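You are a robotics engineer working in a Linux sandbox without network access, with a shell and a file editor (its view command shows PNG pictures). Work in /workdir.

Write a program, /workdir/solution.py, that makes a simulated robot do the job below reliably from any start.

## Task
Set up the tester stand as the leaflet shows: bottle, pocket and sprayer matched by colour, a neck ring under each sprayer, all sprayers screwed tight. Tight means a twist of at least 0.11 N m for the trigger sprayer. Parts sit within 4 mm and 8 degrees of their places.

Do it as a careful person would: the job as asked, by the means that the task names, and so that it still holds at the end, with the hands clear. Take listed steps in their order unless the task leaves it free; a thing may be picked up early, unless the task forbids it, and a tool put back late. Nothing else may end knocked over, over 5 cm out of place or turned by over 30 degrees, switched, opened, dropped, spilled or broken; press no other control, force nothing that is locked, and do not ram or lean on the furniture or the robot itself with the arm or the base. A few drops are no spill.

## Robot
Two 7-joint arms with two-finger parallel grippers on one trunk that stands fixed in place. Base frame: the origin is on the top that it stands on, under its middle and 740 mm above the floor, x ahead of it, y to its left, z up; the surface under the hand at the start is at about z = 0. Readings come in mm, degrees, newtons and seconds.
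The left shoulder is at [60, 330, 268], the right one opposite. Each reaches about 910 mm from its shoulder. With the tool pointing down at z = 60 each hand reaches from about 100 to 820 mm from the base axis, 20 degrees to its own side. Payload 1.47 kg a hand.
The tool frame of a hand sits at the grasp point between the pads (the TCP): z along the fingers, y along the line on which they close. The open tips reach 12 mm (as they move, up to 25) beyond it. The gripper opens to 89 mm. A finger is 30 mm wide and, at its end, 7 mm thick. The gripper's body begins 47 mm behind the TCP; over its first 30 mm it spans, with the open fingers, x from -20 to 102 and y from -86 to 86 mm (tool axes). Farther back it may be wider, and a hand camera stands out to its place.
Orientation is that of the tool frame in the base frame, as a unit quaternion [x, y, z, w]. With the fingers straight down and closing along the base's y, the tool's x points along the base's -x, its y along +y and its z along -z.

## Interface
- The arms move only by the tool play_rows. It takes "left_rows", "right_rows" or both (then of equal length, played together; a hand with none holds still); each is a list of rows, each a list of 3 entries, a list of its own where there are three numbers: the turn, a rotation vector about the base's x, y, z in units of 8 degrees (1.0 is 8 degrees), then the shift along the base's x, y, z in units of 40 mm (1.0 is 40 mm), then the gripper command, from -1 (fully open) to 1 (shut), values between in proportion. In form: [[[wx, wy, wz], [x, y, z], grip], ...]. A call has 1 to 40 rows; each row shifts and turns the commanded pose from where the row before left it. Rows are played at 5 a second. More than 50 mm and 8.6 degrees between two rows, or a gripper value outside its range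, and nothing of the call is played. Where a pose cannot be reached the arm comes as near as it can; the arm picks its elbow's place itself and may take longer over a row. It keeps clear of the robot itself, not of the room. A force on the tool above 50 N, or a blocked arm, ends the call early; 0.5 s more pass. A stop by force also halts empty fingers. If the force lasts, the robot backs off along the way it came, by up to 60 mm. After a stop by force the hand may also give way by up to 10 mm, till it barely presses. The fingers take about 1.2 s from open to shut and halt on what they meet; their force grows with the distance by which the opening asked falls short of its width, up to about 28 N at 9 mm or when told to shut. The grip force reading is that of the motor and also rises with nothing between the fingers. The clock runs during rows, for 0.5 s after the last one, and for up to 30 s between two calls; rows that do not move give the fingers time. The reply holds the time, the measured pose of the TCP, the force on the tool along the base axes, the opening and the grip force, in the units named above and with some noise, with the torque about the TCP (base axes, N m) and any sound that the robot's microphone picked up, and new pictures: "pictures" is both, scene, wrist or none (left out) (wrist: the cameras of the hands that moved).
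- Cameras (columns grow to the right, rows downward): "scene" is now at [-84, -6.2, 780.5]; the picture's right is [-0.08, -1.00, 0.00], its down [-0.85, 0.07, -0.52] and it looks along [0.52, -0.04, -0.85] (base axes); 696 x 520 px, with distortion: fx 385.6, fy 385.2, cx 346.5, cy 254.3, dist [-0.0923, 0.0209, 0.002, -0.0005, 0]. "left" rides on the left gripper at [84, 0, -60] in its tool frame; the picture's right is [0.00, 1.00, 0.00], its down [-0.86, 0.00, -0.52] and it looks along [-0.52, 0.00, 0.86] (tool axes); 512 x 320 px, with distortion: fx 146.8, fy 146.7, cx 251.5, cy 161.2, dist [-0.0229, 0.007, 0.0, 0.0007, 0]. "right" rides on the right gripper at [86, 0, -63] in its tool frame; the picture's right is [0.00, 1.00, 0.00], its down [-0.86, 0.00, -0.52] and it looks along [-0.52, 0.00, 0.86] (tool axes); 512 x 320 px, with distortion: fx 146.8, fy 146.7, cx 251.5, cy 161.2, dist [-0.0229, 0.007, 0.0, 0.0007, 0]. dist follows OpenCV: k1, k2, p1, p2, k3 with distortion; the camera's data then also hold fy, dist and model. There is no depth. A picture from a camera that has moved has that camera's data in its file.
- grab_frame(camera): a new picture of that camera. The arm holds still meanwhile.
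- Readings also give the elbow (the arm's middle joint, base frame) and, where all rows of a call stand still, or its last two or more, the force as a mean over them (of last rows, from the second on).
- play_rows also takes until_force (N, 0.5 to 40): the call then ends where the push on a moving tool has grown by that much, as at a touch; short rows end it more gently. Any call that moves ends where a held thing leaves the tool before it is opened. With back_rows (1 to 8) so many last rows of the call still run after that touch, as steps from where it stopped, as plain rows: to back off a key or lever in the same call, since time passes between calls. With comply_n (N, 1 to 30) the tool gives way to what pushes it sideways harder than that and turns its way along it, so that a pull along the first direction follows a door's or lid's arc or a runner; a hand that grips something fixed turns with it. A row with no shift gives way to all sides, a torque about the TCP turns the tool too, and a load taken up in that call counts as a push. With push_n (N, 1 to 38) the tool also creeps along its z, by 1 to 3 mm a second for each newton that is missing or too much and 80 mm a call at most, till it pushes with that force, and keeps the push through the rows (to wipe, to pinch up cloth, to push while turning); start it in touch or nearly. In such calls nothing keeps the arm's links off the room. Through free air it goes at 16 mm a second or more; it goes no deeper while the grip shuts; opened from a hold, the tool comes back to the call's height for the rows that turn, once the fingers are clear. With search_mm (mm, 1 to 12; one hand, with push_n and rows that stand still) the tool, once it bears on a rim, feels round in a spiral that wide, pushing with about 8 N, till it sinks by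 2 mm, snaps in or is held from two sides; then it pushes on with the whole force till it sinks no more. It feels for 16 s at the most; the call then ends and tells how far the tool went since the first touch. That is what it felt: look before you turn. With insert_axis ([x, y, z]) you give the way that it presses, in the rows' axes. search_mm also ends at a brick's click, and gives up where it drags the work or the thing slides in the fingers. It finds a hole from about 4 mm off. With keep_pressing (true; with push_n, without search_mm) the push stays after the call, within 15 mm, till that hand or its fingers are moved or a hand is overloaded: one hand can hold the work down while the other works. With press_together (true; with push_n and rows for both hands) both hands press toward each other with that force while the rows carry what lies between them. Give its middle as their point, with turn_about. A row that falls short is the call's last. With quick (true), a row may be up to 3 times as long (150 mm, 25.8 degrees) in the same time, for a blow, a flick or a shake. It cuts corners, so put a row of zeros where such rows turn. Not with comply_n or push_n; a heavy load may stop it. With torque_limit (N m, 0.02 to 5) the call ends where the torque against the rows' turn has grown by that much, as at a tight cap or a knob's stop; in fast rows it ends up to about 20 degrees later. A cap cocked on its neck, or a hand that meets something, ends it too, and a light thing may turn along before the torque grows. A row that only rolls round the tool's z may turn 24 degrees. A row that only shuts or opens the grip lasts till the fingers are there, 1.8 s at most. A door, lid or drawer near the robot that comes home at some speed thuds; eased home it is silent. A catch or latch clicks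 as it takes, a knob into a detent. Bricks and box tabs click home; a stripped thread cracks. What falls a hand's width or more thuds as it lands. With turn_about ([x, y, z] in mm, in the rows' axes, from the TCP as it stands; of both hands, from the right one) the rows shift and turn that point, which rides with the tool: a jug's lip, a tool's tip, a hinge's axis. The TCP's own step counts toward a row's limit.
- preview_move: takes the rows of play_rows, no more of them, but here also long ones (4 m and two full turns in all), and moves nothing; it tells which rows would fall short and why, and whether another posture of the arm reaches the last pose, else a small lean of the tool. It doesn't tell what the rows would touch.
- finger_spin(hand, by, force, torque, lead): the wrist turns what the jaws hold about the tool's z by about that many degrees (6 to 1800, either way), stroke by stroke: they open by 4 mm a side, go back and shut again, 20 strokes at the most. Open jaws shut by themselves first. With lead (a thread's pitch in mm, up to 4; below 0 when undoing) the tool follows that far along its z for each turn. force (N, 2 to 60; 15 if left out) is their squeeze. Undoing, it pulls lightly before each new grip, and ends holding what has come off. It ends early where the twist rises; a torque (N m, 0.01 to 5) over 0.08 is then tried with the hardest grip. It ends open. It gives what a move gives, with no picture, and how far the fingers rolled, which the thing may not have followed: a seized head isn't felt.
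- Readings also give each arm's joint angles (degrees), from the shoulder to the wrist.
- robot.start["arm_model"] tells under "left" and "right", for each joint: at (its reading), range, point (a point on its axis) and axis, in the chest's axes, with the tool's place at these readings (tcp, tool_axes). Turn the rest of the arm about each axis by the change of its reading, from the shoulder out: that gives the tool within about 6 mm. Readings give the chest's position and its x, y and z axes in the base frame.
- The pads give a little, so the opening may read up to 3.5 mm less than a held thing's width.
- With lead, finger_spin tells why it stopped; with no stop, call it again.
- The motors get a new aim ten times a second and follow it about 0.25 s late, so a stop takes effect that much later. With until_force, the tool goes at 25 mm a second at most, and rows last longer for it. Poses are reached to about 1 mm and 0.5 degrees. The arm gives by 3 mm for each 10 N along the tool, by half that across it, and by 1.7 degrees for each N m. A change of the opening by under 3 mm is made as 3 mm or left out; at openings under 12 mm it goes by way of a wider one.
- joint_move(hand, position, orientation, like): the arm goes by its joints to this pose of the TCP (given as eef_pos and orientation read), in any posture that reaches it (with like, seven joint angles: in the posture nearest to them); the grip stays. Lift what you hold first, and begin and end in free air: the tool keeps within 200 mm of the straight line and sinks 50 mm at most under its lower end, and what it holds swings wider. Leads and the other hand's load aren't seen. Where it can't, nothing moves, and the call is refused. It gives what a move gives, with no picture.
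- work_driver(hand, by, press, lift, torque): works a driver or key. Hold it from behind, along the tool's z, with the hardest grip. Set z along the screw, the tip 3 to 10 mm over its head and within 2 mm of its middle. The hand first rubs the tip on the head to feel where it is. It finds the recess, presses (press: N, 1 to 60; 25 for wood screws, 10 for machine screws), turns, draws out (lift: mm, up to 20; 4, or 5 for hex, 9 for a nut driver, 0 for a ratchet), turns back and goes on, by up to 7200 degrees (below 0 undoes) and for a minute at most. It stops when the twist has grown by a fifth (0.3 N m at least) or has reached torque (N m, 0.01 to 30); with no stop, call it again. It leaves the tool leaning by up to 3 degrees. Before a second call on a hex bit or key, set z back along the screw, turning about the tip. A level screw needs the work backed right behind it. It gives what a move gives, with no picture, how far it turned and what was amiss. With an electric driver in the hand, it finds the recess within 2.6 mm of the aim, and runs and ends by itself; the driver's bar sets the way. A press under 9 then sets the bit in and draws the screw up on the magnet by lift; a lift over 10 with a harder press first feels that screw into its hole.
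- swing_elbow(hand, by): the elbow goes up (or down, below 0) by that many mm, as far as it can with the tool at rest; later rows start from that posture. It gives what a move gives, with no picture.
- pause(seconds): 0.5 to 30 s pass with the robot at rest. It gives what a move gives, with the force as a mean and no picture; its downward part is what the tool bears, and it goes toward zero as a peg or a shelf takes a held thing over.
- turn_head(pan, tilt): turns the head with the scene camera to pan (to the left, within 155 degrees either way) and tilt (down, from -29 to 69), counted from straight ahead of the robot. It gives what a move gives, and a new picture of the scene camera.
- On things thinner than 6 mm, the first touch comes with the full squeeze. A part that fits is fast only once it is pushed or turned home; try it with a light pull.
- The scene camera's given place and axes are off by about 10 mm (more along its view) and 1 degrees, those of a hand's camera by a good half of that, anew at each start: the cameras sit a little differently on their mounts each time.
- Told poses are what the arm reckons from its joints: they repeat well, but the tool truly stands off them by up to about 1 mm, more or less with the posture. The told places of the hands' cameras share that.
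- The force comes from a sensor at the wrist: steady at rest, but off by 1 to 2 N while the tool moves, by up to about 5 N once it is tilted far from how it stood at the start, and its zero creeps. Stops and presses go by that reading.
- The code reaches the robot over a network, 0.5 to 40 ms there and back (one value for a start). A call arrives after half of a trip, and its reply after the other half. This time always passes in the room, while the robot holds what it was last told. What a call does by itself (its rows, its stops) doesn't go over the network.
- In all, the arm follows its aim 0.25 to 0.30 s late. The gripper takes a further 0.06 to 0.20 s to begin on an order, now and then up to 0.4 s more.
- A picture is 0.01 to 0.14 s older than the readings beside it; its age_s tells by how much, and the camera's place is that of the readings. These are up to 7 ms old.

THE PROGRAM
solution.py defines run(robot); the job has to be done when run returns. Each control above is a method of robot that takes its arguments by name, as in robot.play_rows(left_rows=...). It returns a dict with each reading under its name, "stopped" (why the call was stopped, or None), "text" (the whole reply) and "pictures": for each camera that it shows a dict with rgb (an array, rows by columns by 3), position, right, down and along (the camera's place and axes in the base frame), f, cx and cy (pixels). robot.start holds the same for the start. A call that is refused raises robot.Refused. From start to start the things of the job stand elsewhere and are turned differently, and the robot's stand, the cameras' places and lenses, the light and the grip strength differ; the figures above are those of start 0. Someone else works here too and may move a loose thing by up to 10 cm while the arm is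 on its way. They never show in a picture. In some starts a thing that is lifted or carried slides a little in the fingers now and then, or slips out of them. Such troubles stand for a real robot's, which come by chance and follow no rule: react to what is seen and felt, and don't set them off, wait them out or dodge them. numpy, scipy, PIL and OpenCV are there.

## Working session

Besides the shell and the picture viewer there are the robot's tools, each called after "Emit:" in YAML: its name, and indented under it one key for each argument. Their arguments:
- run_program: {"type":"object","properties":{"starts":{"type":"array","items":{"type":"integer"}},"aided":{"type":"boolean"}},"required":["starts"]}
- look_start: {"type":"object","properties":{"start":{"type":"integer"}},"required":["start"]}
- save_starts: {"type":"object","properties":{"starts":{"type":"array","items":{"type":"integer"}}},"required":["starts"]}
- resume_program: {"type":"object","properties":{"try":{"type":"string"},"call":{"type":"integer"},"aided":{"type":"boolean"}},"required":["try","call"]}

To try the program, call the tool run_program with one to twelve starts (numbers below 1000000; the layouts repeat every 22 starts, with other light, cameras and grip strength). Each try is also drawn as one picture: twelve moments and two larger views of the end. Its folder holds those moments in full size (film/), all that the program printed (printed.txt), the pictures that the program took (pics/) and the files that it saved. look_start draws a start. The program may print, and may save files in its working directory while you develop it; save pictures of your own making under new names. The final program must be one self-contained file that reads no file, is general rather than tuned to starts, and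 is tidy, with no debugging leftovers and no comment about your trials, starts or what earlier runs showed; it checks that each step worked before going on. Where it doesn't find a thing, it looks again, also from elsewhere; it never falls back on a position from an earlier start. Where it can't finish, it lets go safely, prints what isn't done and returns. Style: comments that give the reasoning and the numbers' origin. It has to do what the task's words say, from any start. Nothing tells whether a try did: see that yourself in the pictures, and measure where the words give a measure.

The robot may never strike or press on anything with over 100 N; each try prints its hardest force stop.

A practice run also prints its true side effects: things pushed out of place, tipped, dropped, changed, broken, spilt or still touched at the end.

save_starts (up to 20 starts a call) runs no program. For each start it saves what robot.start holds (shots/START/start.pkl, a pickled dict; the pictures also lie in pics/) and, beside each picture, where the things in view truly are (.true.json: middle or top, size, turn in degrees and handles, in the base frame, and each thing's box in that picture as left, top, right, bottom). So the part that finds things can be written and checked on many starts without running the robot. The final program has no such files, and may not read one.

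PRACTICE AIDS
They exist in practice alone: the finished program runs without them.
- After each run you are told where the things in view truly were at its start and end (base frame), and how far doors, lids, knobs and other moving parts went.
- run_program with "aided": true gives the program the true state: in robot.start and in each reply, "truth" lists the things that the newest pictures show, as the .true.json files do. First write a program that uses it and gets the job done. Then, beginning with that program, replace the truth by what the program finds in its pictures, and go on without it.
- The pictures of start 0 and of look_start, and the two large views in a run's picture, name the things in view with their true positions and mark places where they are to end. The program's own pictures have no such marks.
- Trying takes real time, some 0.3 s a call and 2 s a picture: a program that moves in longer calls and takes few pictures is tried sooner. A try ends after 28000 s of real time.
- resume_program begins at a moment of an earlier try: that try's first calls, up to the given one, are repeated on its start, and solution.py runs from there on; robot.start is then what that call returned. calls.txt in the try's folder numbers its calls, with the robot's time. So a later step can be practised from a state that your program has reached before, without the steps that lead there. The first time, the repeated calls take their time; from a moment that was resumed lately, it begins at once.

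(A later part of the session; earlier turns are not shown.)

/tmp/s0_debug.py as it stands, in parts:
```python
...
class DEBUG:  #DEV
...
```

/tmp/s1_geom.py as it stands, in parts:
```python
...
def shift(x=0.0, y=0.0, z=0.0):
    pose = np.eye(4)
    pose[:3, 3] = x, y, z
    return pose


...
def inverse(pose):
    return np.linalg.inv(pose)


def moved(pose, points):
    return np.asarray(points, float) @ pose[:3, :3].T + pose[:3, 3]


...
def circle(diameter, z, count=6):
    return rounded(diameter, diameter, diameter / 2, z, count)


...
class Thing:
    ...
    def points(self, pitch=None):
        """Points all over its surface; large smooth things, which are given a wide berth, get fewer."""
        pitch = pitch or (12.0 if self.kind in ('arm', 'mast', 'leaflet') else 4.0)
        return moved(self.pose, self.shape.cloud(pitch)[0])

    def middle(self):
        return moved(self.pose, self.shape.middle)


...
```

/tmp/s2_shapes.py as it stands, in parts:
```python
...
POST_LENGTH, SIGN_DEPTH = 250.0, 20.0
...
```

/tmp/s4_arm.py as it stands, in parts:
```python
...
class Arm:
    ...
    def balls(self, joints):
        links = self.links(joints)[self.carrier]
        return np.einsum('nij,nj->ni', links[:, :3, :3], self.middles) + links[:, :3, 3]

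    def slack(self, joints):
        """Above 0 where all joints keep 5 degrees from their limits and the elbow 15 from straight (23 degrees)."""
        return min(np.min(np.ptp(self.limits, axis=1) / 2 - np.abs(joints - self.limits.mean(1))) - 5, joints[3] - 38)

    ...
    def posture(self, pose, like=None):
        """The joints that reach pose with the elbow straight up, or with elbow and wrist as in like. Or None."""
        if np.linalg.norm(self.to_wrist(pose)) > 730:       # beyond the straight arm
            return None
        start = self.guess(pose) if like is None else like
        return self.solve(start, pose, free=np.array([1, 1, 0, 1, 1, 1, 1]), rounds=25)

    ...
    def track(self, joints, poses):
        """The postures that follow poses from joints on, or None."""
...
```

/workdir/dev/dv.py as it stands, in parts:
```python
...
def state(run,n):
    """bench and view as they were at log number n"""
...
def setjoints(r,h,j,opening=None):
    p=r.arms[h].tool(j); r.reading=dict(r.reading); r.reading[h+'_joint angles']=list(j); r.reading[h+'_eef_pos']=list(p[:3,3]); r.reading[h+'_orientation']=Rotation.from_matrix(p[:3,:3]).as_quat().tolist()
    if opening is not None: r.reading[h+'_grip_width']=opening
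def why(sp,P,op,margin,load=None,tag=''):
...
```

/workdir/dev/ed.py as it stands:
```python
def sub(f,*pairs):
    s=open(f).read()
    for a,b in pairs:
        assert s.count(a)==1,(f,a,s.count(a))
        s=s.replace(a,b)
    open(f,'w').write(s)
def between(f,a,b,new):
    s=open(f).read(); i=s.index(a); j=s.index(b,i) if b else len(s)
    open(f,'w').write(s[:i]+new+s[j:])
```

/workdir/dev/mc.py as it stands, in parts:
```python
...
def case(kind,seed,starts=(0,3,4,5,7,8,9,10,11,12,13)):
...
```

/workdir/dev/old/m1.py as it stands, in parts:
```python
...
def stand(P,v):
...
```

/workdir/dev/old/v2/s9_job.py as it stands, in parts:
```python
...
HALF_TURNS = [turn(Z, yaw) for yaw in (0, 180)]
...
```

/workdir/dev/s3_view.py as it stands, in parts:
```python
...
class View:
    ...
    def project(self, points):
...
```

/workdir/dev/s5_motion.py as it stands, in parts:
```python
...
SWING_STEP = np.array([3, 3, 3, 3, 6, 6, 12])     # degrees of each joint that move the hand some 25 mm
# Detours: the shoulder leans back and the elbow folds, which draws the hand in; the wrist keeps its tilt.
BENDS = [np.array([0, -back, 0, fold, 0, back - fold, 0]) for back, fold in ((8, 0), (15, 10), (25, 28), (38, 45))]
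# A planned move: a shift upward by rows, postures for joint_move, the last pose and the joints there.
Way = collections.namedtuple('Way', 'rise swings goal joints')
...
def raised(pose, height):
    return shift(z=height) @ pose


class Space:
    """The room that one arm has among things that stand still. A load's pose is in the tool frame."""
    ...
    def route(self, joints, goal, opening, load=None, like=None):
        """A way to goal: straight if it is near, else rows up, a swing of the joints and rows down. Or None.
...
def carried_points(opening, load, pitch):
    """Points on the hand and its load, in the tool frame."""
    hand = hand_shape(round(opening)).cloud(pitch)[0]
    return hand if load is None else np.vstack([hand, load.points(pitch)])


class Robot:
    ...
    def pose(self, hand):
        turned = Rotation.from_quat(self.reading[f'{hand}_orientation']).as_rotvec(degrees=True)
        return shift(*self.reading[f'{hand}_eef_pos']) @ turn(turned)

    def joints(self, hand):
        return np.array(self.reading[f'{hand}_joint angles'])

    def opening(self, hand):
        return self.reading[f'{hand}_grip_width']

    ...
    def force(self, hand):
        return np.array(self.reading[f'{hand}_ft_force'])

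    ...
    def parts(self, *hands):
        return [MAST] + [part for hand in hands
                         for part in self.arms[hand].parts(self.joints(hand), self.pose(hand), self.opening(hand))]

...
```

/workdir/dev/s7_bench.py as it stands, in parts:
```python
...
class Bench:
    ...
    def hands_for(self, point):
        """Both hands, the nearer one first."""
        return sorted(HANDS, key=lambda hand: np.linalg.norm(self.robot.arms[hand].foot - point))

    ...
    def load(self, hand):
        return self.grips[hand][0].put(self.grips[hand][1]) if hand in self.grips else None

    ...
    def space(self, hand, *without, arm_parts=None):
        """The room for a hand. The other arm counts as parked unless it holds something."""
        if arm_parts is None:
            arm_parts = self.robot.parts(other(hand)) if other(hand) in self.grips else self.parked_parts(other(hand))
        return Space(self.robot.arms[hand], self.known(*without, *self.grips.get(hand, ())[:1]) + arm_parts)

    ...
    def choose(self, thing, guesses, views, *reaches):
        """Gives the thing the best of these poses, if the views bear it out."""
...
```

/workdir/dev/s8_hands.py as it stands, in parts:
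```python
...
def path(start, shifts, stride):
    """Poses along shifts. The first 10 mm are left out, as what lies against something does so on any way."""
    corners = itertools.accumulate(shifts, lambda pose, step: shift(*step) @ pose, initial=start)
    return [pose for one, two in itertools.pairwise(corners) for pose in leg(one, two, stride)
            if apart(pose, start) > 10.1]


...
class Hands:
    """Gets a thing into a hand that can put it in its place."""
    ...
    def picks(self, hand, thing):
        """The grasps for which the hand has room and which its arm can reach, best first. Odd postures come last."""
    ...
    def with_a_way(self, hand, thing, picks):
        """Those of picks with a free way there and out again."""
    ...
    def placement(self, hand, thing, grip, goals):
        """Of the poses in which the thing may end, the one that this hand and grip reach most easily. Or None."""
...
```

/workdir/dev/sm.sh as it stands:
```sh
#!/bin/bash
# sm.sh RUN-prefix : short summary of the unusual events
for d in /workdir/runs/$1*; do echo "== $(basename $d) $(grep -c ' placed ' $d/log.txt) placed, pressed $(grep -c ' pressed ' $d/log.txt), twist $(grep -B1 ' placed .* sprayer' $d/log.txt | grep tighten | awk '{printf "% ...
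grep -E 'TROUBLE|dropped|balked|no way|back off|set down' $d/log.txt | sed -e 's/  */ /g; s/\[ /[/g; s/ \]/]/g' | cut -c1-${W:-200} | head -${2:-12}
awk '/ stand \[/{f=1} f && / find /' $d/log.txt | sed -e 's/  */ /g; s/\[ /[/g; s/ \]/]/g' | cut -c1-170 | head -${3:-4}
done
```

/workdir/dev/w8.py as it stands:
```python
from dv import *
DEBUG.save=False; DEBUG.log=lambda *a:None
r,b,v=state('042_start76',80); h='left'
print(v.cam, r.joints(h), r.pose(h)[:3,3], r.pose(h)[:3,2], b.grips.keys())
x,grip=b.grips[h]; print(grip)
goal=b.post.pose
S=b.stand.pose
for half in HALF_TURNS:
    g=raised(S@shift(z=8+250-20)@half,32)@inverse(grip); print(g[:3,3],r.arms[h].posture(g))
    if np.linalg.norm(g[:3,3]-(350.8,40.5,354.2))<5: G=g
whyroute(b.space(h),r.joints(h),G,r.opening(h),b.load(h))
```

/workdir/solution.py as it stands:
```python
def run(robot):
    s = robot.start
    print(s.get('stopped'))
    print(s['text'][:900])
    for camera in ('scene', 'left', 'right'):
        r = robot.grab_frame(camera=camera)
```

```bash
cd /workdir/dev; export OMP_NUM_THREADS=1; cat >> w8.py <<'E'
print('---')
sp=b.space(h); arm=sp.arm; op=r.opening(h); ld=b.load(h); j=r.joints(h)
print('route',b.route(h,G,sp) is not None)
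over=arm.posture(raised(G,35))
for back,fold in ((8, 0), (15, 10), (25, 28), (38, 45),(15,0),(20,0),(30,0),(30,15),(40,15)):
  for w in (1,0):
    bend=np.array([0,-back,0,fold,0,(back-fold)*w,0]); print(back,fold,w)
    C=[j,j+bend,over+bend,over]
    for k,(one,two) in enumerate(itertools.pairwise(C)):
        if arm.slack(two)<0: print('   slack',k,two); break
        if not why(sp,np.linspace(one,two,2+int(np.abs((two-one)/SWING_STEP).max())),op,15,ld,f'leg {k}'): break
    else: print('   OK')
E
python w8.py | sed -n '/---/,$p' | cut -c1-200; grep -E '^\[' ../runs/042_start76/log.txt | sed -n '/pick sign/,$p' | cut -c1-170 | head -30
```

```text
---
route False
8 0 1
   leg 0 2/4 [121.6 -42.9  10.8 138.7 -17.6 134.3 -29.6] column -4 arm inf (ball 9) hand 131.4 at [-43.9  20.  429.4] zmin 279 xmax 140
8 0 0
   leg 1 5/26 [109.8 -32.9   8.6 124.1 -20.6 130.3 -31.9] column 69 arm 5 (ball 26) hand 69.1 at [-48.6  20.  452.9] zmin 312 xmax 129
15 10 1
   leg 0 3/7 [121.6 -45.1  10.8 143.7 -17.6 131.5 -29.6] column -3 arm inf (ball 9) hand 135.6 at [-39.2  20.  405.9] zmin 256 xmax 149
15 10 0
   leg 0 6/7 [121.6 -52.6  10.8 148.7 -17.6 129.  -29.6] column -2 arm inf (ball 9) hand 153.3 at [-36.8  20.  394.1] zmin 236 xmax 161
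25 28 1
   leg 0 5/11 [121.6 -50.1  10.8 152.7 -17.6 127.5 -29.6] column -10 arm inf (ball 9) hand 149.1 at [-32.1  20.  370.6] zmin 218 xmax 169
25 28 0
   leg 0 4/11 [121.6 -47.6  10.8 149.9 -17.6 129.  -29.6] column -3 arm inf (ball 9) hand 143.5 at [-32.1  20.  370.6] zmin 230 xmax 163
38 45 1
   slack 0 [121.6 -75.6  10.8 183.7 -17.6 122.  -29.6]
38 45 0
   slack 0 [121.6 -75.6  10.8 183.7 -17.6 129.  -29.6]
15 0 1
   leg 0 2/7 [121.6 -42.6  10.8 138.7 -17.6 134.  -29.6] column -3 arm inf (ball 9) hand 129.7 at [-43.9  20.  429.4] zmin 278 xmax 140
15 0 0
   leg 1 8/26 [102.7 -32.3   7.3 115.4 -22.5 131.1 -33.3] column 104 arm 1 (ball 25) hand 68.3 at [-41.5  20.  417.6] zmin 350 xmax 143
20 0 1
   leg 0 2/8 [121.6 -43.3  10.8 138.7 -17.6 134.7 -29.6] column -5 arm inf (ball 9) hand 133.4 at [-43.9  20.  429.4] zmin 280 xmax 141
20 0 0
   leg 1 8/26 [102.7 -37.3   7.3 115.4 -22.5 131.1 -33.3] column 104 arm -2 (ball 26) hand 84.4 at [-46.2  20.  441.2] zmin 363 xmax 146
30 0 1
   leg 0 2/11 [121.6 -43.6  10.8 138.7 -17.6 135.  -29.6] column -5 arm inf (ball 9) hand 134.9 at [-43.9  20.  429.4] zmin 281 xmax 142
30 0 0
   OK
30 15 1
   leg 0 2/11 [121.6 -43.6  10.8 141.7 -17.6 132.  -29.6] column -2 arm inf (ball 9) hand 130.8 at [-41.5  20.  417.6] zmin 263 xmax 144
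30 15 0
   leg 0 7/11 [121.6 -58.6  10.8 149.2 -17.6 129.  -29.6] column -3 arm inf (ball 9) hand 169.0 at [-39.2  20.  405.9] zmin 236 xmax 165
40 15 1
   leg 0 2/15 [121.6 -43.3  10.8 140.8 -17.6 132.6 -29.6] column -3 arm inf (ball 9) hand 130.4 at [-41.5  20.  417.6] zmin 267 xmax 143
40 15 0
   leg 0 10/15 [121.6 -66.2  10.8 149.4 -17.6 129.  -29.6] column -3 arm inf (ball 9) hand 177.0 at [-22.7  20.  323.5] zmin 237 xmax 168
[ 78 1670s] pick sign left [ 41.  181.9  83.4] tilt 55 26.60 3.67 [128.  -0.   0. 155. -20.  79. -10.]
[ 78 1679s]   balked, by rows left [ 71.8 236.2 313.4]
[ 79 1686s]   see sign [-0.63 -0.54 -0.  ] 0.86 off [-0.4 -0.9 -0.5]
[ 79 1690s]   gripped sign 5.10 [ 0.3 -0.5 -0.5] [ 0.53 -0.73  0.65]
[ 79 1692s]   no way left [350.8  40.5 354.2]
[ 79 1692s]   back off left [ 8.8 -6.9 69.1] 0.01
[ 79 1697s]   no way left [350.8  40.5 354.2]
[ 79 1697s]   back off left [-22.5  42.1  51.2] 0.37
[ 79 1701s]   no way left [350.8  40.5 354.2]
[ 79 1702s]   back off left [33.9 13.7 59.7] 0.19
[ 79 1706s]   no way left [350.8  40.5 354.2]
[ 79 1706s]   back off left [ 0.  0. 70.] 0.32
[ 79 1710s] TROUBLE the sign on the post - the left hand has no free way to where it is needed t 1677.00
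[ 80 1714s]   no way left [350.8  40.5 354.2]
[ 80 1715s]   back off left [-24.2 -14.1  64.1] 0.09
[ 80 1719s]   no way left [350.8  40.5 354.2]
[ 80 1719s]   back off left [-36.5  26.8  53.4] 0.01
[ 80 1723s]   no way left [350.8  40.5 354.2]
[ 80 1723s]   back off left [ 17.8 -16.9  65.6] 0.04
[ 82 1754s]   held sign [-0.49 -0.09  1.04] [-0.21 -0.56 -0.02] 0.83 1 off [-0.1 -0.6 -0.2] off [ 0.1  0.1 -0.4]
[ 82 1754s]   line up post [ 0.18 -0.11 -0.01] 0.76 miss 2.42 off [ 0.6  0.5 -0. ]
[ 82 1761s]   lowered [-0.12 -0.04  0.11] [-0.1 -0.6  0.5]
[ 83 1764s] placed sign [ 0.39 -1.02 -0.03] [ 0.05 -0.07  0.22] 0.82 off [ 0.1 -0.1 -0.6] t 1737.90
```

```bash
cd /workdir/dev; export OMP_NUM_THREADS=1; python - <<'E'
from ed import *
sub('s5_motion.py',
('''# Detours: the shoulder leans back and the elbow folds, which draws the hand in; the wrist keeps its tilt.
BENDS = [np.array([0, -back, 0, fold, 0, back - fold, 0]) for back, fold in ((8, 0), (15, 10), (25, 28), (38, 45))]
''','''# Detours: the shoulder leans back and the elbow folds, which draws the hand in. The tool keeps its tilt,
# or else is tipped outward, away from the arm's own column.
BENDS = [np.array([0, -back, 0, fold, 0, back - fold - tipped, 0])
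         for tipped in (0, 30) for back, fold in ((8, 0), (15, 10), (25, 28), (30, 5), (38, 45))]
'''))
E
cat > w10.py <<'E'
from dv import *
DEBUG.save=False; DEBUG.log=lambda *a:None
r,b,v=state('042_start76',80); h='left'
x,grip=b.grips[h]; S=b.stand.pose
for half in HALF_TURNS:
    g=raised(S@shift(z=8+250-20)@half,32)@inverse(grip)
    t=time.time(); w=b.route(h,g,b.space(h)); print(g[:3,3],w and (w.rise[:3,3],len(w.swings)),'%.1fs'%(time.time()-t))
    if w: print(np.array(w.swings))
# from the grasp itself
arm=r.arms[h]
r,b,v=state('042_start76',79); H=Hands(b); x=b.sign
goals=[b.post.pose@shift(z=POST_LENGTH/2-SIGN_DEPTH)@a for a in HALF_TURNS]
t=time.time(); _,pick=H.choose([x],goals); print(pick.hand,pick.joints,pick.grasp.cost,'%.1fs'%(time.time()-t))
tool=x.pose@pick.grasp.pose; j=arm.track(pick.joints,[raised(tool,10)])[-1]; setjoints(r,h,j,5); b.grips[h]=x,inverse(pick.grasp.pose)
g=H.placement(h,x,b.grips[h][1],goals); G=raised(g,32)@inverse(b.grips[h][1]); print(G[:3,3])
t=time.time(); w=b.route(h,G,b.space(h)); print(w and (w.rise[:3,3],np.array(w.swings)),'%.1fs'%(time.time()-t))
for g in goals:
    G=raised(g,32)@inverse(b.grips[h][1]); w=b.route(h,G,b.space(h)); print(G[:3,3],arm.posture(G),w is not None)
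E
python w10.py
```

```text
[350.3  60.7 354.2] (array([-0.,  0., 95.]), 6) 0.9s
[[121.8 -43.   10.5 122.  -22.9 150.4 -36.2]
 [ 95.4 -43.    7.9 124.4  -3.2 133.   -3.7]
 [ 69.1 -43.    5.3 126.9  16.4 115.6  28.8]
 [ 42.8 -43.    2.6 129.3  36.1  98.1  61.3]
 [ 16.5 -43.1   0.  131.7  55.7  80.7  93.9]
 [ 16.5 -35.1   0.  131.7  55.7  72.7  93.9]]
[350.3  39.6 354.2] (array([-0.,  0., 95.]), 3) 0.6s
[[121.8 -65.   10.5 127.  -22.9 167.4 -36.2]
 [ 63.4  -0.1   0.   57.1 -38.6 168.8 -48.8]
 [ 63.4  29.9   0.   52.1 -38.6 143.8 -48.8]]
left [128.5  -0.4   0.  155.  -19.9  78.7 -10.3] 3.6666666666666665 1.6s
[350.8  40.7 353.4]
(array([ -0. ,  -0. , 345.1]), array([[130. , -55.7,   3. , 120.6, -24.6, 165.4, -32.3],
       [ 63.1,  -0.5,   0. ,  57.5, -38. , 168.5, -48.4],
       [ 63.1,  29.5,   0. ,  52.5, -38. , 143.5, -48.4]])) 1.1s
[350.7  61.4 353.3] [ 18.3 -34.5   0.  143.5  59.6  64.5  84. ] True
[350.8  40.7 353.4] [ 61.7  24.3   0.   73.4 -29.9 129.7 -37.4] True
```

```bash
cd /workdir/dev; cat mc.py; cat mc2.py | head -60
```

```text
# how often can a thing that lies somewhere on the table be got at?
from dv import *
import sys
def first(st):
    run=sorted(d.split('/')[-1] for d in glob.glob(f'/workdir/runs/0*_start{st}') if glob.glob(d+'/snap000*') and glob.glob(d+'/snap*_pick*') and int(d.split('/')[-1][:3])>=17)[-1]
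    n=int(sorted(glob.glob(f'/workdir/runs/{run}/snap*_pick*'))[0].split('snap')[1][:3])+1
    r,b,v=state(run,n)
    for h in HANDS: setjoints(r,h,r.arms[h].parked,WIDE)
    return r,b
def stage(b,k):
    S=b.stand.pose
    def put(x,p): x.pose=p; b.fixed.add(x)
    for i,c in enumerate(COLOURS):
        if k>i: put(b.bottles[c],S@shift(*SEATS[c]))
        if k>4+i: put(b.rings[i],S@shift(*SEATS[c])@shift(z=126))
        if k>8+i: put(b.sprayers[c],S@shift(*SEATS[c])@shift(z=147))
    if k>12: put(b.post,S@shift(z=133))
    return (list(b.bottles.values())+b.rings+list(b.sprayers.values())+[b.post,b.sign])[k]
def case(kind,seed,starts=(0,3,4,5,7,8,9,10,11,12,13)):
    g=np.random.default_rng(seed); st=starts[seed%len(starts)]; r,b=first(st)
    k={'bottle':g.integers(4),'ring':4+g.integers(4),'sprayer':8+g.integers(4),'post':12,'sign':13}[kind]
    x=stage(b,k); home=x.middle(); sp=Space(None,b.known(x)+[MAST]+[Thing('f',Shape(('robot',rod(128,0,200))),shift(*a.foot)) for a in r.arms.values()])
    while True:
        f=g.uniform(); p=home*f+b.stand.pose[:3,3]*(1-f)+g.normal(size=3)*(110 if kind=='ring' else 60); p[2]=0
        R=rests_of(x); up=R[g.integers(len(R))][0]
        if kind=='post': up=X
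        q=turn(Z,g.uniform(0,360))@resting(x.shape,up); q=shift(*(p-x.put(q).middle()*(1,1,0)))@q
        if sp.gap(x.put(q).points())>3 and -40<p[0]<640 and abs(p[1])<800 and np.abs(p-b.stand.pose[:3,3])[:2].max()>90: break
    x.pose=q
    return r,b,Hands(b),x,st
if __name__=='__main__':
    kind=sys.argv[1]; bad=0; T=time.time()
    for seed in range(int(sys.argv[2]),int(sys.argv[3])):
        r,b,H,x,st=case(kind,seed)
        ok=any(any(H.with_a_way(h,x,H.picks(h,x))) for h in b.hands_for(x.middle()))
        if not ok:
            N=H.in_the_way(x); bad+=not N
            near=min([(cdist(t.points(),x.points()).min(),t.name) for t in b.known(x)+[MAST]]+[(np.linalg.norm((a.foot-x.middle())[:2])-84,'foot') for a in r.arms.values()])
            print(kind,seed,'st',st,x.middle(),'lean %.0f'%lean(x.pose),'near %.0f %s'%near,'picks',[len(H.picks(h,x)) for h in HANDS],'freed' if N else 'STUCK',flush=True)
    print(kind,'stuck',bad,'time %.0f'%(time.time()-T))
def explain(kind,seed,n=4):
    r,b,H,x,st=case(kind,seed)
    for h in HANDS:
        for p in H.picks(h,x)[:n]:
            tool=x.pose@p.grasp.pose; itself=Space(r.arms[h],[x]); arm=r.arms[h]
            wo=H.way_out(h,x,p.grasp); way=b.space(h).route(r.joints(h),tool@BACK,p.opening)
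            print(seed,h,'tilt %.0f'%(180-lean(tool)),p.opening,'itself',itself.fits(tool,p.opening,1.5),'out',wo and len(wo),'route',bool(way),way and b.space(h,x).follow(way.joints,leg(tool@BACK,tool),p.opening,3) is not None,arm.posture(tool),arm.posture(tool@BACK))
# upright things close to an arm's foot
from mc import *
def case2(kind,seed):
    g=np.random.default_rng(seed); st=(0,3,4,5,7,8,9,10,11,12,13)[seed%11]; r,b=first(st)
    x=stage(b,{'bottle':g.integers(4),'ring':4+g.integers(4),'post':12,'sign':13}[kind]); foot=r.arms['right' if kind=='ring' else 'left'].foot
    sp=Space(None,b.known(x)+[MAST]+[Thing('f',Shape(('robot',rod(140,0,200))),shift(*a.foot)) for a in r.arms.values()])
    while True:
        p=foot+moved(turn(Z,g.uniform(-110,110)),X*g.uniform(95,260)); q=shift(*p)@turn(Z,g.uniform(0,360))@resting(x.shape,rests_of(x)[0][0])
        if sp.gap(x.put(q).points())>6 and p[0]>30: break
    x.pose=q; return r,b,Hands(b),x,st,foot
if __name__=='__main__':
    kind=sys.argv[1]; bad=0; T=time.time()
    for seed in range(int(sys.argv[2]),int(sys.argv[3])):
        r,b,H,x,st,foot=case2(kind,seed)
        if not any(any(H.with_a_way(h,x,H.picks(h,x))) for h in b.hands_for(x.middle())):
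            N=H.in_the_way(x); bad+=not N; d=x.middle()-foot
            print(kind,seed,x.middle()[:2],'r %.0f'%np.hypot(*d[:2]),'rel yaw %.0f'%wrap(heading(x.pose)-math.degrees(math.atan2(d[1],d[0])),180),'picks',[len(H.picks(h,x)) for h in HANDS],'freed' if N else 'STUCK',flush=True)
    print(kind,'stuck',bad,'time %.0f'%(time.time()-T))
```

```bash
cd /workdir/dev; export OMP_NUM_THREADS=1; (timeout 550 python mc.py sprayer 0 40; timeout 200 python mc.py sign 0 20) > /tmp/a.txt 2>&1 & (timeout 250 python mc.py ring 0 40; timeout 150 python mc.py bottle 0 25; timeout 150 python mc.py post 0 25) > /tmp/b.txt 2>&1; wait; cat /tmp/a.txt /tmp/b.txt | cut -c1-150
```

```text
Still running in the background as job /tmp/bash_jobs.1000/88918f9061bf (pid 13652).
```

```bash
ls /tmp/bash_jobs.1000/88918f9061bf; cat /tmp/a.txt /tmp/b.txt | cut -c1-150; pgrep -af mc.py
```

```text
pid
rc
stderr
stdout
waiter
sign stuck 0 time 78
ring stuck 0 time 165
```

```bash
cd /workdir/dev; export OMP_NUM_THREADS=1; cat > mct.py <<'E'
import sys
if sys.argv[1]=='old': sys.path.insert(0,'/workdir/dev/old/v11')
from mc import *
DEBUG.save=False; DEBUG.log=lambda *a:None
for kind in sys.argv[2].split(','):
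    o=[]
    for seed in range(int(sys.argv[3]),int(sys.argv[4])):
        t=time.time(); r,b,H,x,st=case(kind,seed); t1=time.time()
        ok=any(any(H.with_a_way(h,x,H.picks(h,x))) for h in b.hands_for(x.middle()))
        o.append('%.0f+%.1f%s'%(t1-t,time.time()-t1,'' if ok else 'X'))
    print(sys.argv[1],kind,' '.join(o),flush=True)
E
(timeout 400 python mct.py old bottle,post,sprayer 0 6 > /tmp/a.txt 2>&1 &) ; timeout 400 python mct.py new bottle,post,sprayer 0 6; sleep 5; cat /tmp/a.txt; uptime
```

```text
new bottle 1+13.0 1+11.8 1+3.4 0+12.3 1+11.0 0+9.5
new post 1+6.2 0+5.2 0+5.6 0+6.1 0+7.0 1+5.4
new sprayer 1+13.9 0+16.1 0+8.7 0+15.5 0+8.8 0+17.2
old bottle 1+12.4 1+13.1 0+3.4 0+11.4 1+12.1 1+9.7
old post 1+6.6 0+5.6 1+6.6 0+7.0 0+6.6 1+6.8
old sprayer 1+14.0 0+17.4 0+9.8 0+14.2 0+7.9 0+13.8
 21:51:50 up 18:51,  0 users,  load average: 1.78, 0.97, 0.53
```

```bash
cd /workdir/dev; python build.py; python build.py final >/dev/null; awk 'length>120' ../solution.py; python build.py
```

```text
2318 lines
2318 lines
```

Emit:
run_program:
  starts: [81,66,98,103]
  aided: true

```text
start 81: the simulator could not run this start; take another

start 66: the program ran to its end; ended at 1779 s after 954 calls; force stops 0; side effects: none; picture: runs/047_start66/film.png
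truly, at the start (base frame, mm): spray bottle middle [362.0, 150.0, 80.0], turned 9.0 degrees; neck ring middle [199.0, -247.0, 9.0], turned -180.0 degrees; spray bottle middle [381.0, 350.0, 80.0], turned -119.0 degrees; neck ring middle [317.0, -308.0, 9.0], turned -59.0 degrees; spray bottle middle [448.0, 240.0, 80.0], turned -176.0 degrees; neck ring middle [277.0, -376.0, 9.0], turned -93.0 degrees; spray bottle middle [228.0, 248.0, 80.0], turned -109.0 degrees; neck ring middle [337.0, -449.0, 9.0], turned 16.0 degrees; square post middle [258.0, -16.0, 8.0], turned -104.0 degrees; tester sign middle [505.0, 360.0, 45.0], turned -123.0 degrees; trigger sprayer middle [531.0, -331.0, 18.0], turned -164.0 degrees; trigger sprayer middle [412.0, -192.0, 17.0], turned 88.0 degrees; trigger sprayer middle [422.0, -440.0, 96.0], turned -90.0 degrees; trigger sprayer middle [422.0, -320.0, 96.0], turned -90.0 degrees
truly, at the end (base frame, mm): spray bottle middle [458.0, 8.0, 118.0], turned 87.0 degrees; neck ring middle [459.0, -108.0, 173.0], turned -177.0 degrees; spray bottle middle [458.0, -108.0, 118.0], turned 88.0 degrees; neck ring middle [457.0, 8.0, 173.0], turned -65.0 degrees; spray bottle middle [342.0, 8.0, 88.0], turned 87.0 degrees; neck ring middle [342.0, 7.0, 143.0], turned 14.0 degrees; spray bottle middle [342.0, -108.0, 88.0], turned -93.0 degrees; neck ring middle [341.0, -108.0, 143.0], turned 173.0 degrees; square post middle [400.0, -50.0, 133.0], turned 90.0 degrees; tester sign middle [400.0, -50.0, 283.0], turned 90.0 degrees; trigger sprayer middle [450.0, 8.0, 158.0], turned -90.0 degrees; trigger sprayer middle [450.0, -108.0, 158.0], turned -92.0 degrees; trigger sprayer middle [334.0, 7.0, 128.0], turned -87.0 degrees; trigger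 sprayer middle [334.0, -108.0, 128.0], turned -91.0 degrees

start 98: the program ran to its end; ended at 1623 s after 890 calls; force stops 1, the hardest at 54 N; side effects: none; picture: runs/047_start98/film.png
truly, at the start (base frame, mm): spray bottle middle [316.0, 246.0, 80.0], turned -102.0 degrees; neck ring middle [148.0, -102.0, 9.0], turned 155.0 degrees; spray bottle middle [345.0, 468.0, 80.0], turned -145.0 degrees; neck ring middle [132.0, -172.0, 9.0], turned 86.0 degrees; spray bottle middle [419.0, 267.0, 80.0], turned 43.0 degrees; neck ring middle [289.0, -201.0, 9.0], turned -170.0 degrees; spray bottle middle [449.0, 360.0, 80.0], turned 178.0 degrees; neck ring middle [217.0, -312.0, 9.0], turned -66.0 degrees; square post middle [185.0, 93.0, 8.0], turned -96.0 degrees; tester sign middle [50.0, 187.0, 45.0], turned 28.0 degrees; trigger sprayer middle [372.0, -280.0, 96.0], turned -90.0 degrees; trigger sprayer middle [557.0, 84.0, 18.0], turned 86.0 degrees; trigger sprayer middle [372.0, -340.0, 96.0], turned -90.0 degrees; trigger sprayer middle [372.0, -220.0, 96.0], turned -90.0 degrees
truly, at the end (base frame, mm): spray bottle middle [408.0, 108.0, 118.0], turned -93.0 degrees; neck ring middle [409.0, -8.0, 173.0], turned 150.0 degrees; spray bottle middle [408.0, -8.0, 118.0], turned 87.0 degrees; neck ring middle [291.0, 109.0, 143.0], turned 75.0 degrees; spray bottle middle [292.0, 108.0, 88.0], turned 87.0 degrees; neck ring middle [408.0, 109.0, 173.0], turned 82.0 degrees; spray bottle middle [292.0, -8.0, 88.0], turned 87.0 degrees; neck ring middle [291.0, -7.0, 143.0], turned -58.0 degrees; square post middle [350.0, 50.0, 133.0], turned -90.0 degrees; tester sign middle [350.0, 51.0, 283.0], turned 91.0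 degrees; trigger sprayer middle [400.0, 108.0, 158.0], turned -90.0 degrees; trigger sprayer middle [400.0, -8.0, 158.0], turned -87.0 degrees; trigger sprayer middle [284.0, 108.0, 128.0], turned -88.0 degrees; trigger sprayer middle [284.0, -8.0, 128.0], turned -89.0 degrees

start 103: the program ran to its end; ended at 2282 s after 948 calls; force stops 0; side effects: none; picture: runs/047_start103/film.png
truly, at the start (base frame, mm): spray bottle middle [331.0, 100.0, 80.0], turned 133.0 degrees; neck ring middle [315.0, -278.0, 9.0], turned 106.0 degrees; spray bottle middle [405.0, 333.0, 80.0], turned 173.0 degrees; neck ring middle [232.0, -355.0, 9.0], turned -32.0 degrees; spray bottle middle [475.0, 130.0, 80.0], turned 15.0 degrees; neck ring middle [302.0, -353.0, 9.0], turned -13.0 degrees; spray bottle middle [312.0, 261.0, 80.0], turned -159.0 degrees; neck ring middle [313.0, -526.0, 9.0], turned -136.0 degrees; square post middle [164.0, -103.0, 8.0], turned -119.0 degrees; tester sign middle [107.0, 124.0, 45.0], turned 45.0 degrees; trigger sprayer middle [372.0, -430.0, 96.0], turned -90.0 degrees; trigger sprayer middle [464.0, -202.0, 18.0], turned -118.0 degrees; trigger sprayer middle [404.0, -471.0, 18.0], turned -48.0 degrees; trigger sprayer middle [454.0, -386.0, 18.0], turned 125.0 degrees; leaflet middle [630.0, 318.0, 133.0], turned -89.0 degrees
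truly, at the end (base frame, mm): spray bottle middle [408.0, -42.0, 118.0], turned 87.0 degrees; neck ring middle [408.0, -41.0, 173.0], turned 20.0 degrees; spray bottle middle [408.0, -158.0, 118.0], turned 87.0 degrees; neck ring middle [292.0, -41.0, 143.0], turned -42.0 degrees; spray bottle middle [292.0, -42.0, 88.0], turned -93.0 degrees; neck ring middle [408.0, -158.0, 173.0], turned 160.0 degrees; spray bottle middle [292.0, -158.0, 88.0], turned 87.0 degrees; neck ring middle [293.0, -159.0, 143.0], turned 18.0 degrees; square post middle [350.0, -100.0, 133.0], turned -90.0 degrees; tester sign middle [350.0, -100.0, 283.0], turned -90.0 degrees; trigger sprayer middle [400.0, -41.0, 158.0], turned -90.0 degrees; trigger sprayer middle [400.0, -158.0, 158.0], turned -90.0 degrees; trigger sprayer middle [284.0, -42.0, 128.0], turned -88.0 degrees; trigger sprayer middle [284.0, -159.0, 128.0], turned -88.0 degrees
```

```bash
cd /workdir/dev; ./sm.sh 047 14 3; grep -c 'by touch' ../runs/047*/log.txt; grep -B8 -A3 TROUBLE ../runs/047_start98/log.txt | sed -e 's/  */ /g' | cut -c1-260 | head -60
```

```text
== 047_start103 14 placed, pressed 0, twist 1076/0.16 1073/0.17 1076/0.16 1076/0.18  [ 88 10158s]
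[49 1198s] set down red sprayer [287. 111.6 16.3] lean 92
[49 1254s] no way right [129.5 -724.9 425.8]
[49 1260s] no way right [129.5 -724.9 425.8]
[49 1265s] no way right [129.5 -724.9 425.8]
[49 1270s] no way right [129.5 -724.9 425.8]
[49 1270s] TROUBLE the red sprayer tight on its bottle - the right hand has no free way to where it is needed t 862.40
[50 1329s] no way right [129.5 -724.9 425.8]
[50 1335s] no way right [129.5 -724.9 425.8]
[50 1341s] no way right [129.5 -724.9 425.8]
[50 1346s] no way right [129.5 -724.9 425.8]
[50 1346s] TROUBLE the red sprayer tight on its bottle - the right hand has no free way to where it is needed t 906.00
[51 1404s] no way right [129.5 -724.9 425.8]
[51 1409s] no way right [129.5 -724.9 425.8]
[51 1414s] no way right [129.5 -724.9 425.8]
== 047_start66 14 placed, pressed 4, twist 1076/0.17 1074/0.17 1079/0.18 1076/0.17  [ 80 2230s] 
[24 480s] TROUBLE the green bottle in its pocket - the left hand was stopped in row 9 (left hand): the held thing left the tool; the commanded pose is now the measured one t 267.40
[25 484s] dropped [380.7 349.9 337.4] [([360.0, 149.0, 80.0], 0), ([348.0, 228.0, 22.0], 90), ([341.0, 7.0, 88.0], 0), ([342.0, -108.0, 88.0], 0)]
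[28 499s] find green bottle [348.4 228.1 22.3] lean 91 [0.82 0.82 0.39 0.4 0.82 0.34 0.37 0.32 0.52 0.04 0.08 0.02 0. 0.
== 047_start81 9 placed, pressed 0, twist 1074/0.18  [ 51 8494s] 
[45 1121s] set down red sprayer [287. 111.6 16.3] lean 92
[45 1179s] no way right [129.7 -724.8 426.2]
[45 1184s] no way right [129.7 -724.8 426.2]
[45 1190s] no way right [129.7 -724.8 426.2]
[45 1196s] no way right [129.7 -724.8 426.2]
[45 1196s] TROUBLE the red sprayer tight on its bottle - the right hand has no free way to where it is needed t 827.90
[46 1254s] no way right [129.7 -724.8 426.2]
[46 1258s] no way right [129.7 -724.8 426.2]
[46 1263s] no way right [129.7 -724.8 426.2]
[46 1268s] no way right [129.7 -724.8 426.2]
[46 1268s] TROUBLE the red sprayer tight on its bottle - the right hand has no free way to where it is needed t 875.80
[47 1331s] no way right [129.7 -724.8 426.2]
[47 1338s] no way right [129.7 -724.8 426.2]
[47 1343s] no way right [129.7 -724.8 426.2]
== 047_start98 14 placed, pressed 4, twist 1076/0.17 1074/0.17 1074/0.17 1076/0.17  [ 74 2103s] 
[67 2004s] balked, by rows left [71.8 235.9 313.6]
[68 2028s] TROUBLE the sign on the post - the left hand was stopped (left hand): the force on the tool passed its limit at 54 N (the readings are from after the stop); the commanded pose is now the me
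../runs/047_start103/log.txt:4
../runs/047_start66/log.txt:0
../runs/047_start81/log.txt:1
../runs/047_start98/log.txt:1
[ 64 1951s] line up stand [ 0.13 0.05 -0.09] 0.78 miss 1.07 
[ 64 1960s] lowered [0.62 0.59 0.26] [ 0.4 -0.6 -0.6]
[ 66 1985s] held post [-0.13 -0.74 0.38] [ 0.32 -0.02 -0.05] 0.73 1 off [0.9 1.1 0.2] off [ 0.2 0.9 -0.2]
[ 67 1988s] placed post [-0.52 0.13 -0.01] [-0.03 0.28 0.35] 0.73 off [-0.5 0.6 -0. ] t 1502.70
[ 67 1992s] pick sign left [ 41.2 181.5 83.4] tilt 55 26.60 3.67 [128. -0. 0. 155. -20. 79. -10.]
[ 67 2004s] balked, by rows left [ 71.8 235.9 313.6]
[ 68 2012s] see sign [ 0.64 0.64 -0. ] 0.85 off [ 1. -0.1 -0.5]
[ 68 2016s] gripped sign 5.10 [ 0.4 -1.7 3.5] [ 0.59 -0.8 0.21]
[ 68 2028s] TROUBLE the sign on the post - the left hand was stopped (left hand): the force on the tool passed its limit at 54 N (the readings are from after the stop); the commanded pose is now the measured one t 1548.40
[ 71 2062s] held sign [ 3.7 -0.2 -1.1] [0.72 2.27 0.03] 0.84 1 off [-0.4 1.6 2.8] off [-0.5 0.4 0.5]
[ 71 2062s] line up post [ 0.53 -0.32 0. ] 0.78 miss 5.33 off [ 0.1 0.3 -0. ]
[ 73 2090s] held sign [-0.42 0.09 0.07] [-0.07 -0.4 -0.03] 0.82 1 off [0. 0.3 0.3] off [-0. 0.3 0.6]
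```

```bash
cd /workdir/dev; sed -n '/set down red/,$p' ../runs/047_start103/log.txt | grep -v -E 'stroke|tighten' | sed -e 's/  */ /g' | cut -c1-150 | head -70; grep -B6 'set down red' ../runs/047_start103/log.txt | sed -e 's/  */ /g' | cut -c1-170; tail -5 ../runs/047_start81/log.txt | cut -c1-150; grep -n -E ' 15(3|4|5)[0-9]\.' ../runs/047_start98/calls.txt | cut -c1-200
```

```text
[ 49 1198s] set down red sprayer [287. 111.6 16.3] lean 92
[ 49 1217s] short right [283.5 167. 71.4] [268.3 138.4 43.3] [ 64. 81.8 2.5 20.2 1.3 127. 73.4] time: 842.3
[ 49 1236s] pick red sprayer left [258.1 108.4 34.2] tilt 12 26.20 2.16 [ 51. -1. 0. 155. -10. 38. 59.]
[ 49 1254s] no way right [ 129.5 -724.9 425.8]
[ 49 1260s] no way right [ 129.5 -724.9 425.8]
[ 49 1265s] no way right [ 129.5 -724.9 425.8]
[ 49 1270s] no way right [ 129.5 -724.9 425.8]
[ 49 1270s] TROUBLE the red sprayer tight on its bottle - the right hand has no free way to where it is needed t 862.40
[ 50 1311s] pick red sprayer left [236.1 108.5 35. ] tilt 12 26.20 2.00 [ 54. -4. 0. 157. -9. 38. 61.]
[ 50 1329s] no way right [ 129.5 -724.9 425.8]
[ 50 1335s] no way right [ 129.5 -724.9 425.8]
[ 50 1341s] no way right [ 129.5 -724.9 425.8]
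[ 50 1346s] no way right [ 129.5 -724.9 425.8]
[ 50 1346s] TROUBLE the red sprayer tight on its bottle - the right hand has no free way to where it is needed t 906.00
[ 51 1384s] pick red sprayer left [258.1 112.1 34.6] tilt 2 26.20 1.16 [ 47. -7. 0. 163. 3. 25. 44.]
[ 51 1404s] no way right [ 129.5 -724.9 425.8]
[ 51 1409s] no way right [ 129.5 -724.9 425.8]
[ 51 1414s] no way right [ 129.5 -724.9 425.8]
[ 51 1419s] no way right [ 129.5 -724.9 425.8]
[ 51 1419s] TROUBLE the red sprayer tight on its bottle - the right hand has no free way to where it is needed t 952.20
[ 52 3043s] pick green sprayer left [ 490.7 -141.2 35.7] tilt 12 16.20 2.50 [ 48. 57. 0. 61. -0. 74. -70.]
[ 52 3065s] no way right [ 129.5 -724.9 425.8]
[ 52 3069s] no way right [ 129.5 -724.9 425.8]
[ 52 3073s] no way right [ 129.5 -724.9 425.8]
[ 52 3076s] no way right [ 129.5 -724.9 425.8]
[ 52 3076s] TROUBLE the green sprayer tight on its bottle - the right hand has no free way to where it is needed t 1005.30
[ 53 4800s] pick green sprayer left [ 493.2 -138. 39.6] tilt 19 26.20 3.83 [ 41. 51. 0. 73. 20. 64. -85.]
[ 53 4820s] no way right [ 129.5 -724.9 425.8]
[ 53 4823s] no way right [ 129.5 -724.9 425.8]
[ 53 4826s] no way right [ 129.5 -724.9 425.8]
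[ 53 4830s] no way right [ 129.5 -724.9 425.8]
[ 53 4830s] TROUBLE the green sprayer tight on its bottle - the right hand has no free way to where it is needed t 1053.90
[ 54 6492s] pick green sprayer left [ 490. -136.7 44.9] tilt 16 26.20 3.19 [43. 41. 0. 91. 22. 45. 89.]
[ 54 6514s] no way right [ 129.5 -724.9 425.8]
[ 54 6517s] no way right [ 129.5 -724.9 425.8]
[ 54 6520s] no way right [ 129.5 -724.9 425.8]
[ 54 6523s] no way right [ 129.5 -724.9 425.8]
[ 54 6523s] back off right [-64.1 27.7 -4.1] 17260.77
[ 54 6534s] TROUBLE the green sprayer tight on its bottle - the right hand has no free way to where it is needed t 1120.10
[ 55 7380s] pick blue sprayer left [ 370.3 -417.5 166.5] tilt 50 88.80 9.11 [ 66. 50. 0. 70. 58. 22. -72.]
[ 55 7399s] no way right [ 129.5 -724.9 425.8]
[ 55 7403s] no way right [ 129.5 -724.9 425.8]
[ 55 7406s] no way right [ 129.5 -724.9 425.8]
[ 55 7408s] no way right [ 129.5 -724.9 425.8]
[ 55 7408s] TROUBLE the blue sprayer tight on its bottle - the right hand has no free way to where it is needed t 1155.00
[ 56 8263s] pick blue sprayer left [ 370.3 -418.6 167.5] tilt 30 88.80 10.44 [ 65. 60. 0. 46. 17. 48. -35.]
[ 56 8280s] no way right [ 129.5 -724.9 425.8]
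[ 56 8284s] no way right [ 129.5 -724.9 425.8]
[ 56 8288s] no way right [ 129.5 -724.9 425.8]
[ 56 8292s] no way right [ 129.5 -724.9 425.8]
[ 56 8292s] TROUBLE the blue sprayer tight on its bottle - the right hand has no free way to where it is needed t 1201.30
[ 57 9115s] pick blue sprayer left [ 370.3 -417.5 166.5] tilt 50 88.80 9.11 [ 66. 50. 0. 70. 58. 22. -72.]
[ 57 9136s] no way right [ 129.5 -724.9 425.8]
[ 57 9140s] no way right [ 129.5 -724.9 425.8]
[ 57 9143s] no way right [ 129.5 -724.9 425.8]
[ 57 9147s] no way right [ 129.5 -724.9 425.8]
[ 57 9147s] TROUBLE the blue sprayer tight on its bottle - the right hand has no free way to where it is needed t 1250.50
[ 58 9180s] pick red sprayer left [236. 112.2 30.4] tilt 2 26.20 0.64 [ 51. -9. 0. 166. 4. 24. 47.]
[ 58 9198s] no way right [ 129.5 -724.9 425.8]
[ 58 9202s] no way right [ 129.5 -724.9 425.8]
[ 58 9205s] no way right [ 129.5 -724.9 425.8]
[ 58 9209s] no way right [ 129.5 -724.9 425.8]
[ 58 9209s] back off right [ 57.8 -23.9 31.5] 7723.65
[ 58 9218s] TROUBLE the red sprayer tight on its bottle - the right hand has no free way to where it is needed t 1313.10
[ 59 9246s] pick red sprayer left [236.1 104.7 33.7] tilt 25 26.20 3.08 [ 59. 6. 0. 147. -14. 52. 70.]
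[ 60 9272s] see red sprayer [ 0.75 0.84 -0.11] 0.75 off [ 0.3 1.3 -1.2]
[ 60 9277s] gripped red sprayer 3.90 [-0.7 0.4 0.6] [0.26 0.49 0.2 ]
[ 60 9294s] hand over red sprayer [244.3 43.6 202.8]
[ 61 9311s] held red sprayer [ 0.06 1.06 -0.34] [ 0.04 -0.11 1.1 ] 0.83 1 off [ 0.5 -0.8 -1.1] off [ 0.3 -0.7 -0.4]
[ 61 9317s] gripped red sprayer 26.10 [ 1.1 -2.1 -0.1] [1.57 0.04 0.82]
[ 47 1120s] tighten 1076.08 0.16 0.39
[ 48 1124s] placed white sprayer [0.36 0.15 0.04] [-0.04 0.05 0.17] 0.68 off [-0.7 0.2 -0.4] t 765.70
[ 48 1146s] pick red sprayer right [ 409.8 -467.8 33.5] tilt 50 16.20 6.24 [-11. 37. 0. 104. -17. 86. 54.]
[ 49 1168s] see red sprayer [ 0.4 0.28 -0.12] 0.76 off [-0.2 0.7 0.5]
[ 49 1175s] gripped red sprayer 4.30 [ 1.3 2.1 -1. ] [ 0.01 -0.25 0.01]
[ 49 1184s] way out [ 68.9 -57.9 0. ]
[ 49 1198s] set down red sprayer [287. 111.6 16.3] lean 92
[ 50 6442s]   no way right [ 129.7 -724.8  426.2]
[ 50 6447s]   no way right [ 129.7 -724.8  426.2]
[ 50 6451s]   no way right [ 129.7 -724.8  426.2]
[ 50 6451s] TROUBLE the green sprayer tight on its bottle - the right hand has no free way to where it is needed t 1073.60
[ 51 8494s] pick blue sprayer left [ 370.8 -416.7  166.5] tilt 50 88.80 9.11 [ 66.  50.   0.  71.  58.  21. -72.]
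831:831 1530.7 s play_rows
832:832 1530.7 s grab_frame
833:833 1532.6 s play_rows
834:834 1533.7 s play_rows
835:835 1536.6 s play_rows
836:836 1538.4 s play_rows
837:837 1539.9 s play_rows
838:838 1544.8 s play_rows
839:839 1546.1 s joint_move
840:840 1548.4 s joint_move
841:841 1548.4 s grab_frame
842:842 1551.0 s pause
843:843 1552.2 s play_rows
844:844 1553.7 s joint_move
845:845 1555.3 s play_rows
846:846 1558.2 s joint_move
847:847 1559.8 s joint_move
```

```bash
cd /workdir/dev; export OMP_NUM_THREADS=1; cat > w11.py <<'E'
from dv import *
DEBUG.save=False; DEBUG.log=lambda *a:None
r,b,v=state('047_start98',69); h='left'
print(v.cam,r.joints(h),r.pose(h)[:3,3],r.pose(h)[:3,2],r.pose(h)[:3,0],r.force(h),r.reading['left_elbow'])
d=pickle.load(open(glob.glob('/workdir/runs/047_start98/snap068*')[0],'rb'))
im=d['pic']['rgb'][:,:,::-1].copy()
for t,c in [(x,(0,0,255)) for x in r.parts(h)[1:2]]+[(b.sign,(255,0,255))]:
    for p in v.project(t.points(10.)):
        if np.all(np.abs(p)<2000): cv2.circle(im,(int(p[0]),int(p[1])),1,c,-1)
cv2.imwrite('/tmp/o.png',np.hstack([d['pic']['rgb'][:,:,::-1],im]))
sp=Space(r.arms[h],[MAST]); P=moved(r.pose(h),carried_points(5,b.load(h),4.)); dd,i=sp.tree.query(P); print('mast gap',dd.min(),P[dd.argmin()],sp.tree.data[i[dd.argmin()]])
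arm=r.arms[h]; B=arm.balls(r.joints(h)); print(np.round(cdist(B,P).min(1)-arm.radii)); print(d['pic']['position'])
E
python w11.py; sed -n 838,841p ../runs/047_start98/calls.txt; ls ../runs/047_start98 ../runs/047_start98/film | head -30 | tr '\n' ' '
```

```text
scene [ 67.6   3.9  -3.1  49.8 -38.6 167.  -50.5] [210.5 199.8 608.4] [-0.2  0.7 -0.7] [ 0.1 -0.7 -0.7] [ 11.1 -46.4   3.3] [89.9, 264.0, 557.1]
mast gap 204.30267742623755 [176.8 115.  668.7] [-20.   65.  691.2]
[484. 447. 406. 364. 314. 246. 269. 191. 215. 150. 115.  61.  95.  -3.  41.  92.  18.  49.  26.  13.   3.  13.  52.   9.  49.  47.  47.   1. -42.]
[-91.8   9.1 773.7]
838 1544.8 s play_rows
839 1546.1 s joint_move
840 1548.4 s joint_move
841 1548.4 s grab_frame
../runs/047_start98: calls.txt film film.png log.txt pics printed.txt snap000_scene_.pkl snap001_left_.pkl snap002_left_.pkl snap003_left_.pkl snap004_left_.pkl snap005_left_.pkl snap006_right_.pkl snap007_right_.pkl snap008_right_.pkl snap009_right_.pkl snap010_right_.pkl snap011_right_.pkl snap012_right_.pkl snap013_left_.pkl snap014_left_.pkl snap015_left_pick.pkl snap016_left_place.pkl snap017_left_check.pkl snap018_left_pick.pkl snap019_left_place.pkl snap020_left_check.pkl snap021_left_pick.pkl snap022_left_place.pkl 
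```

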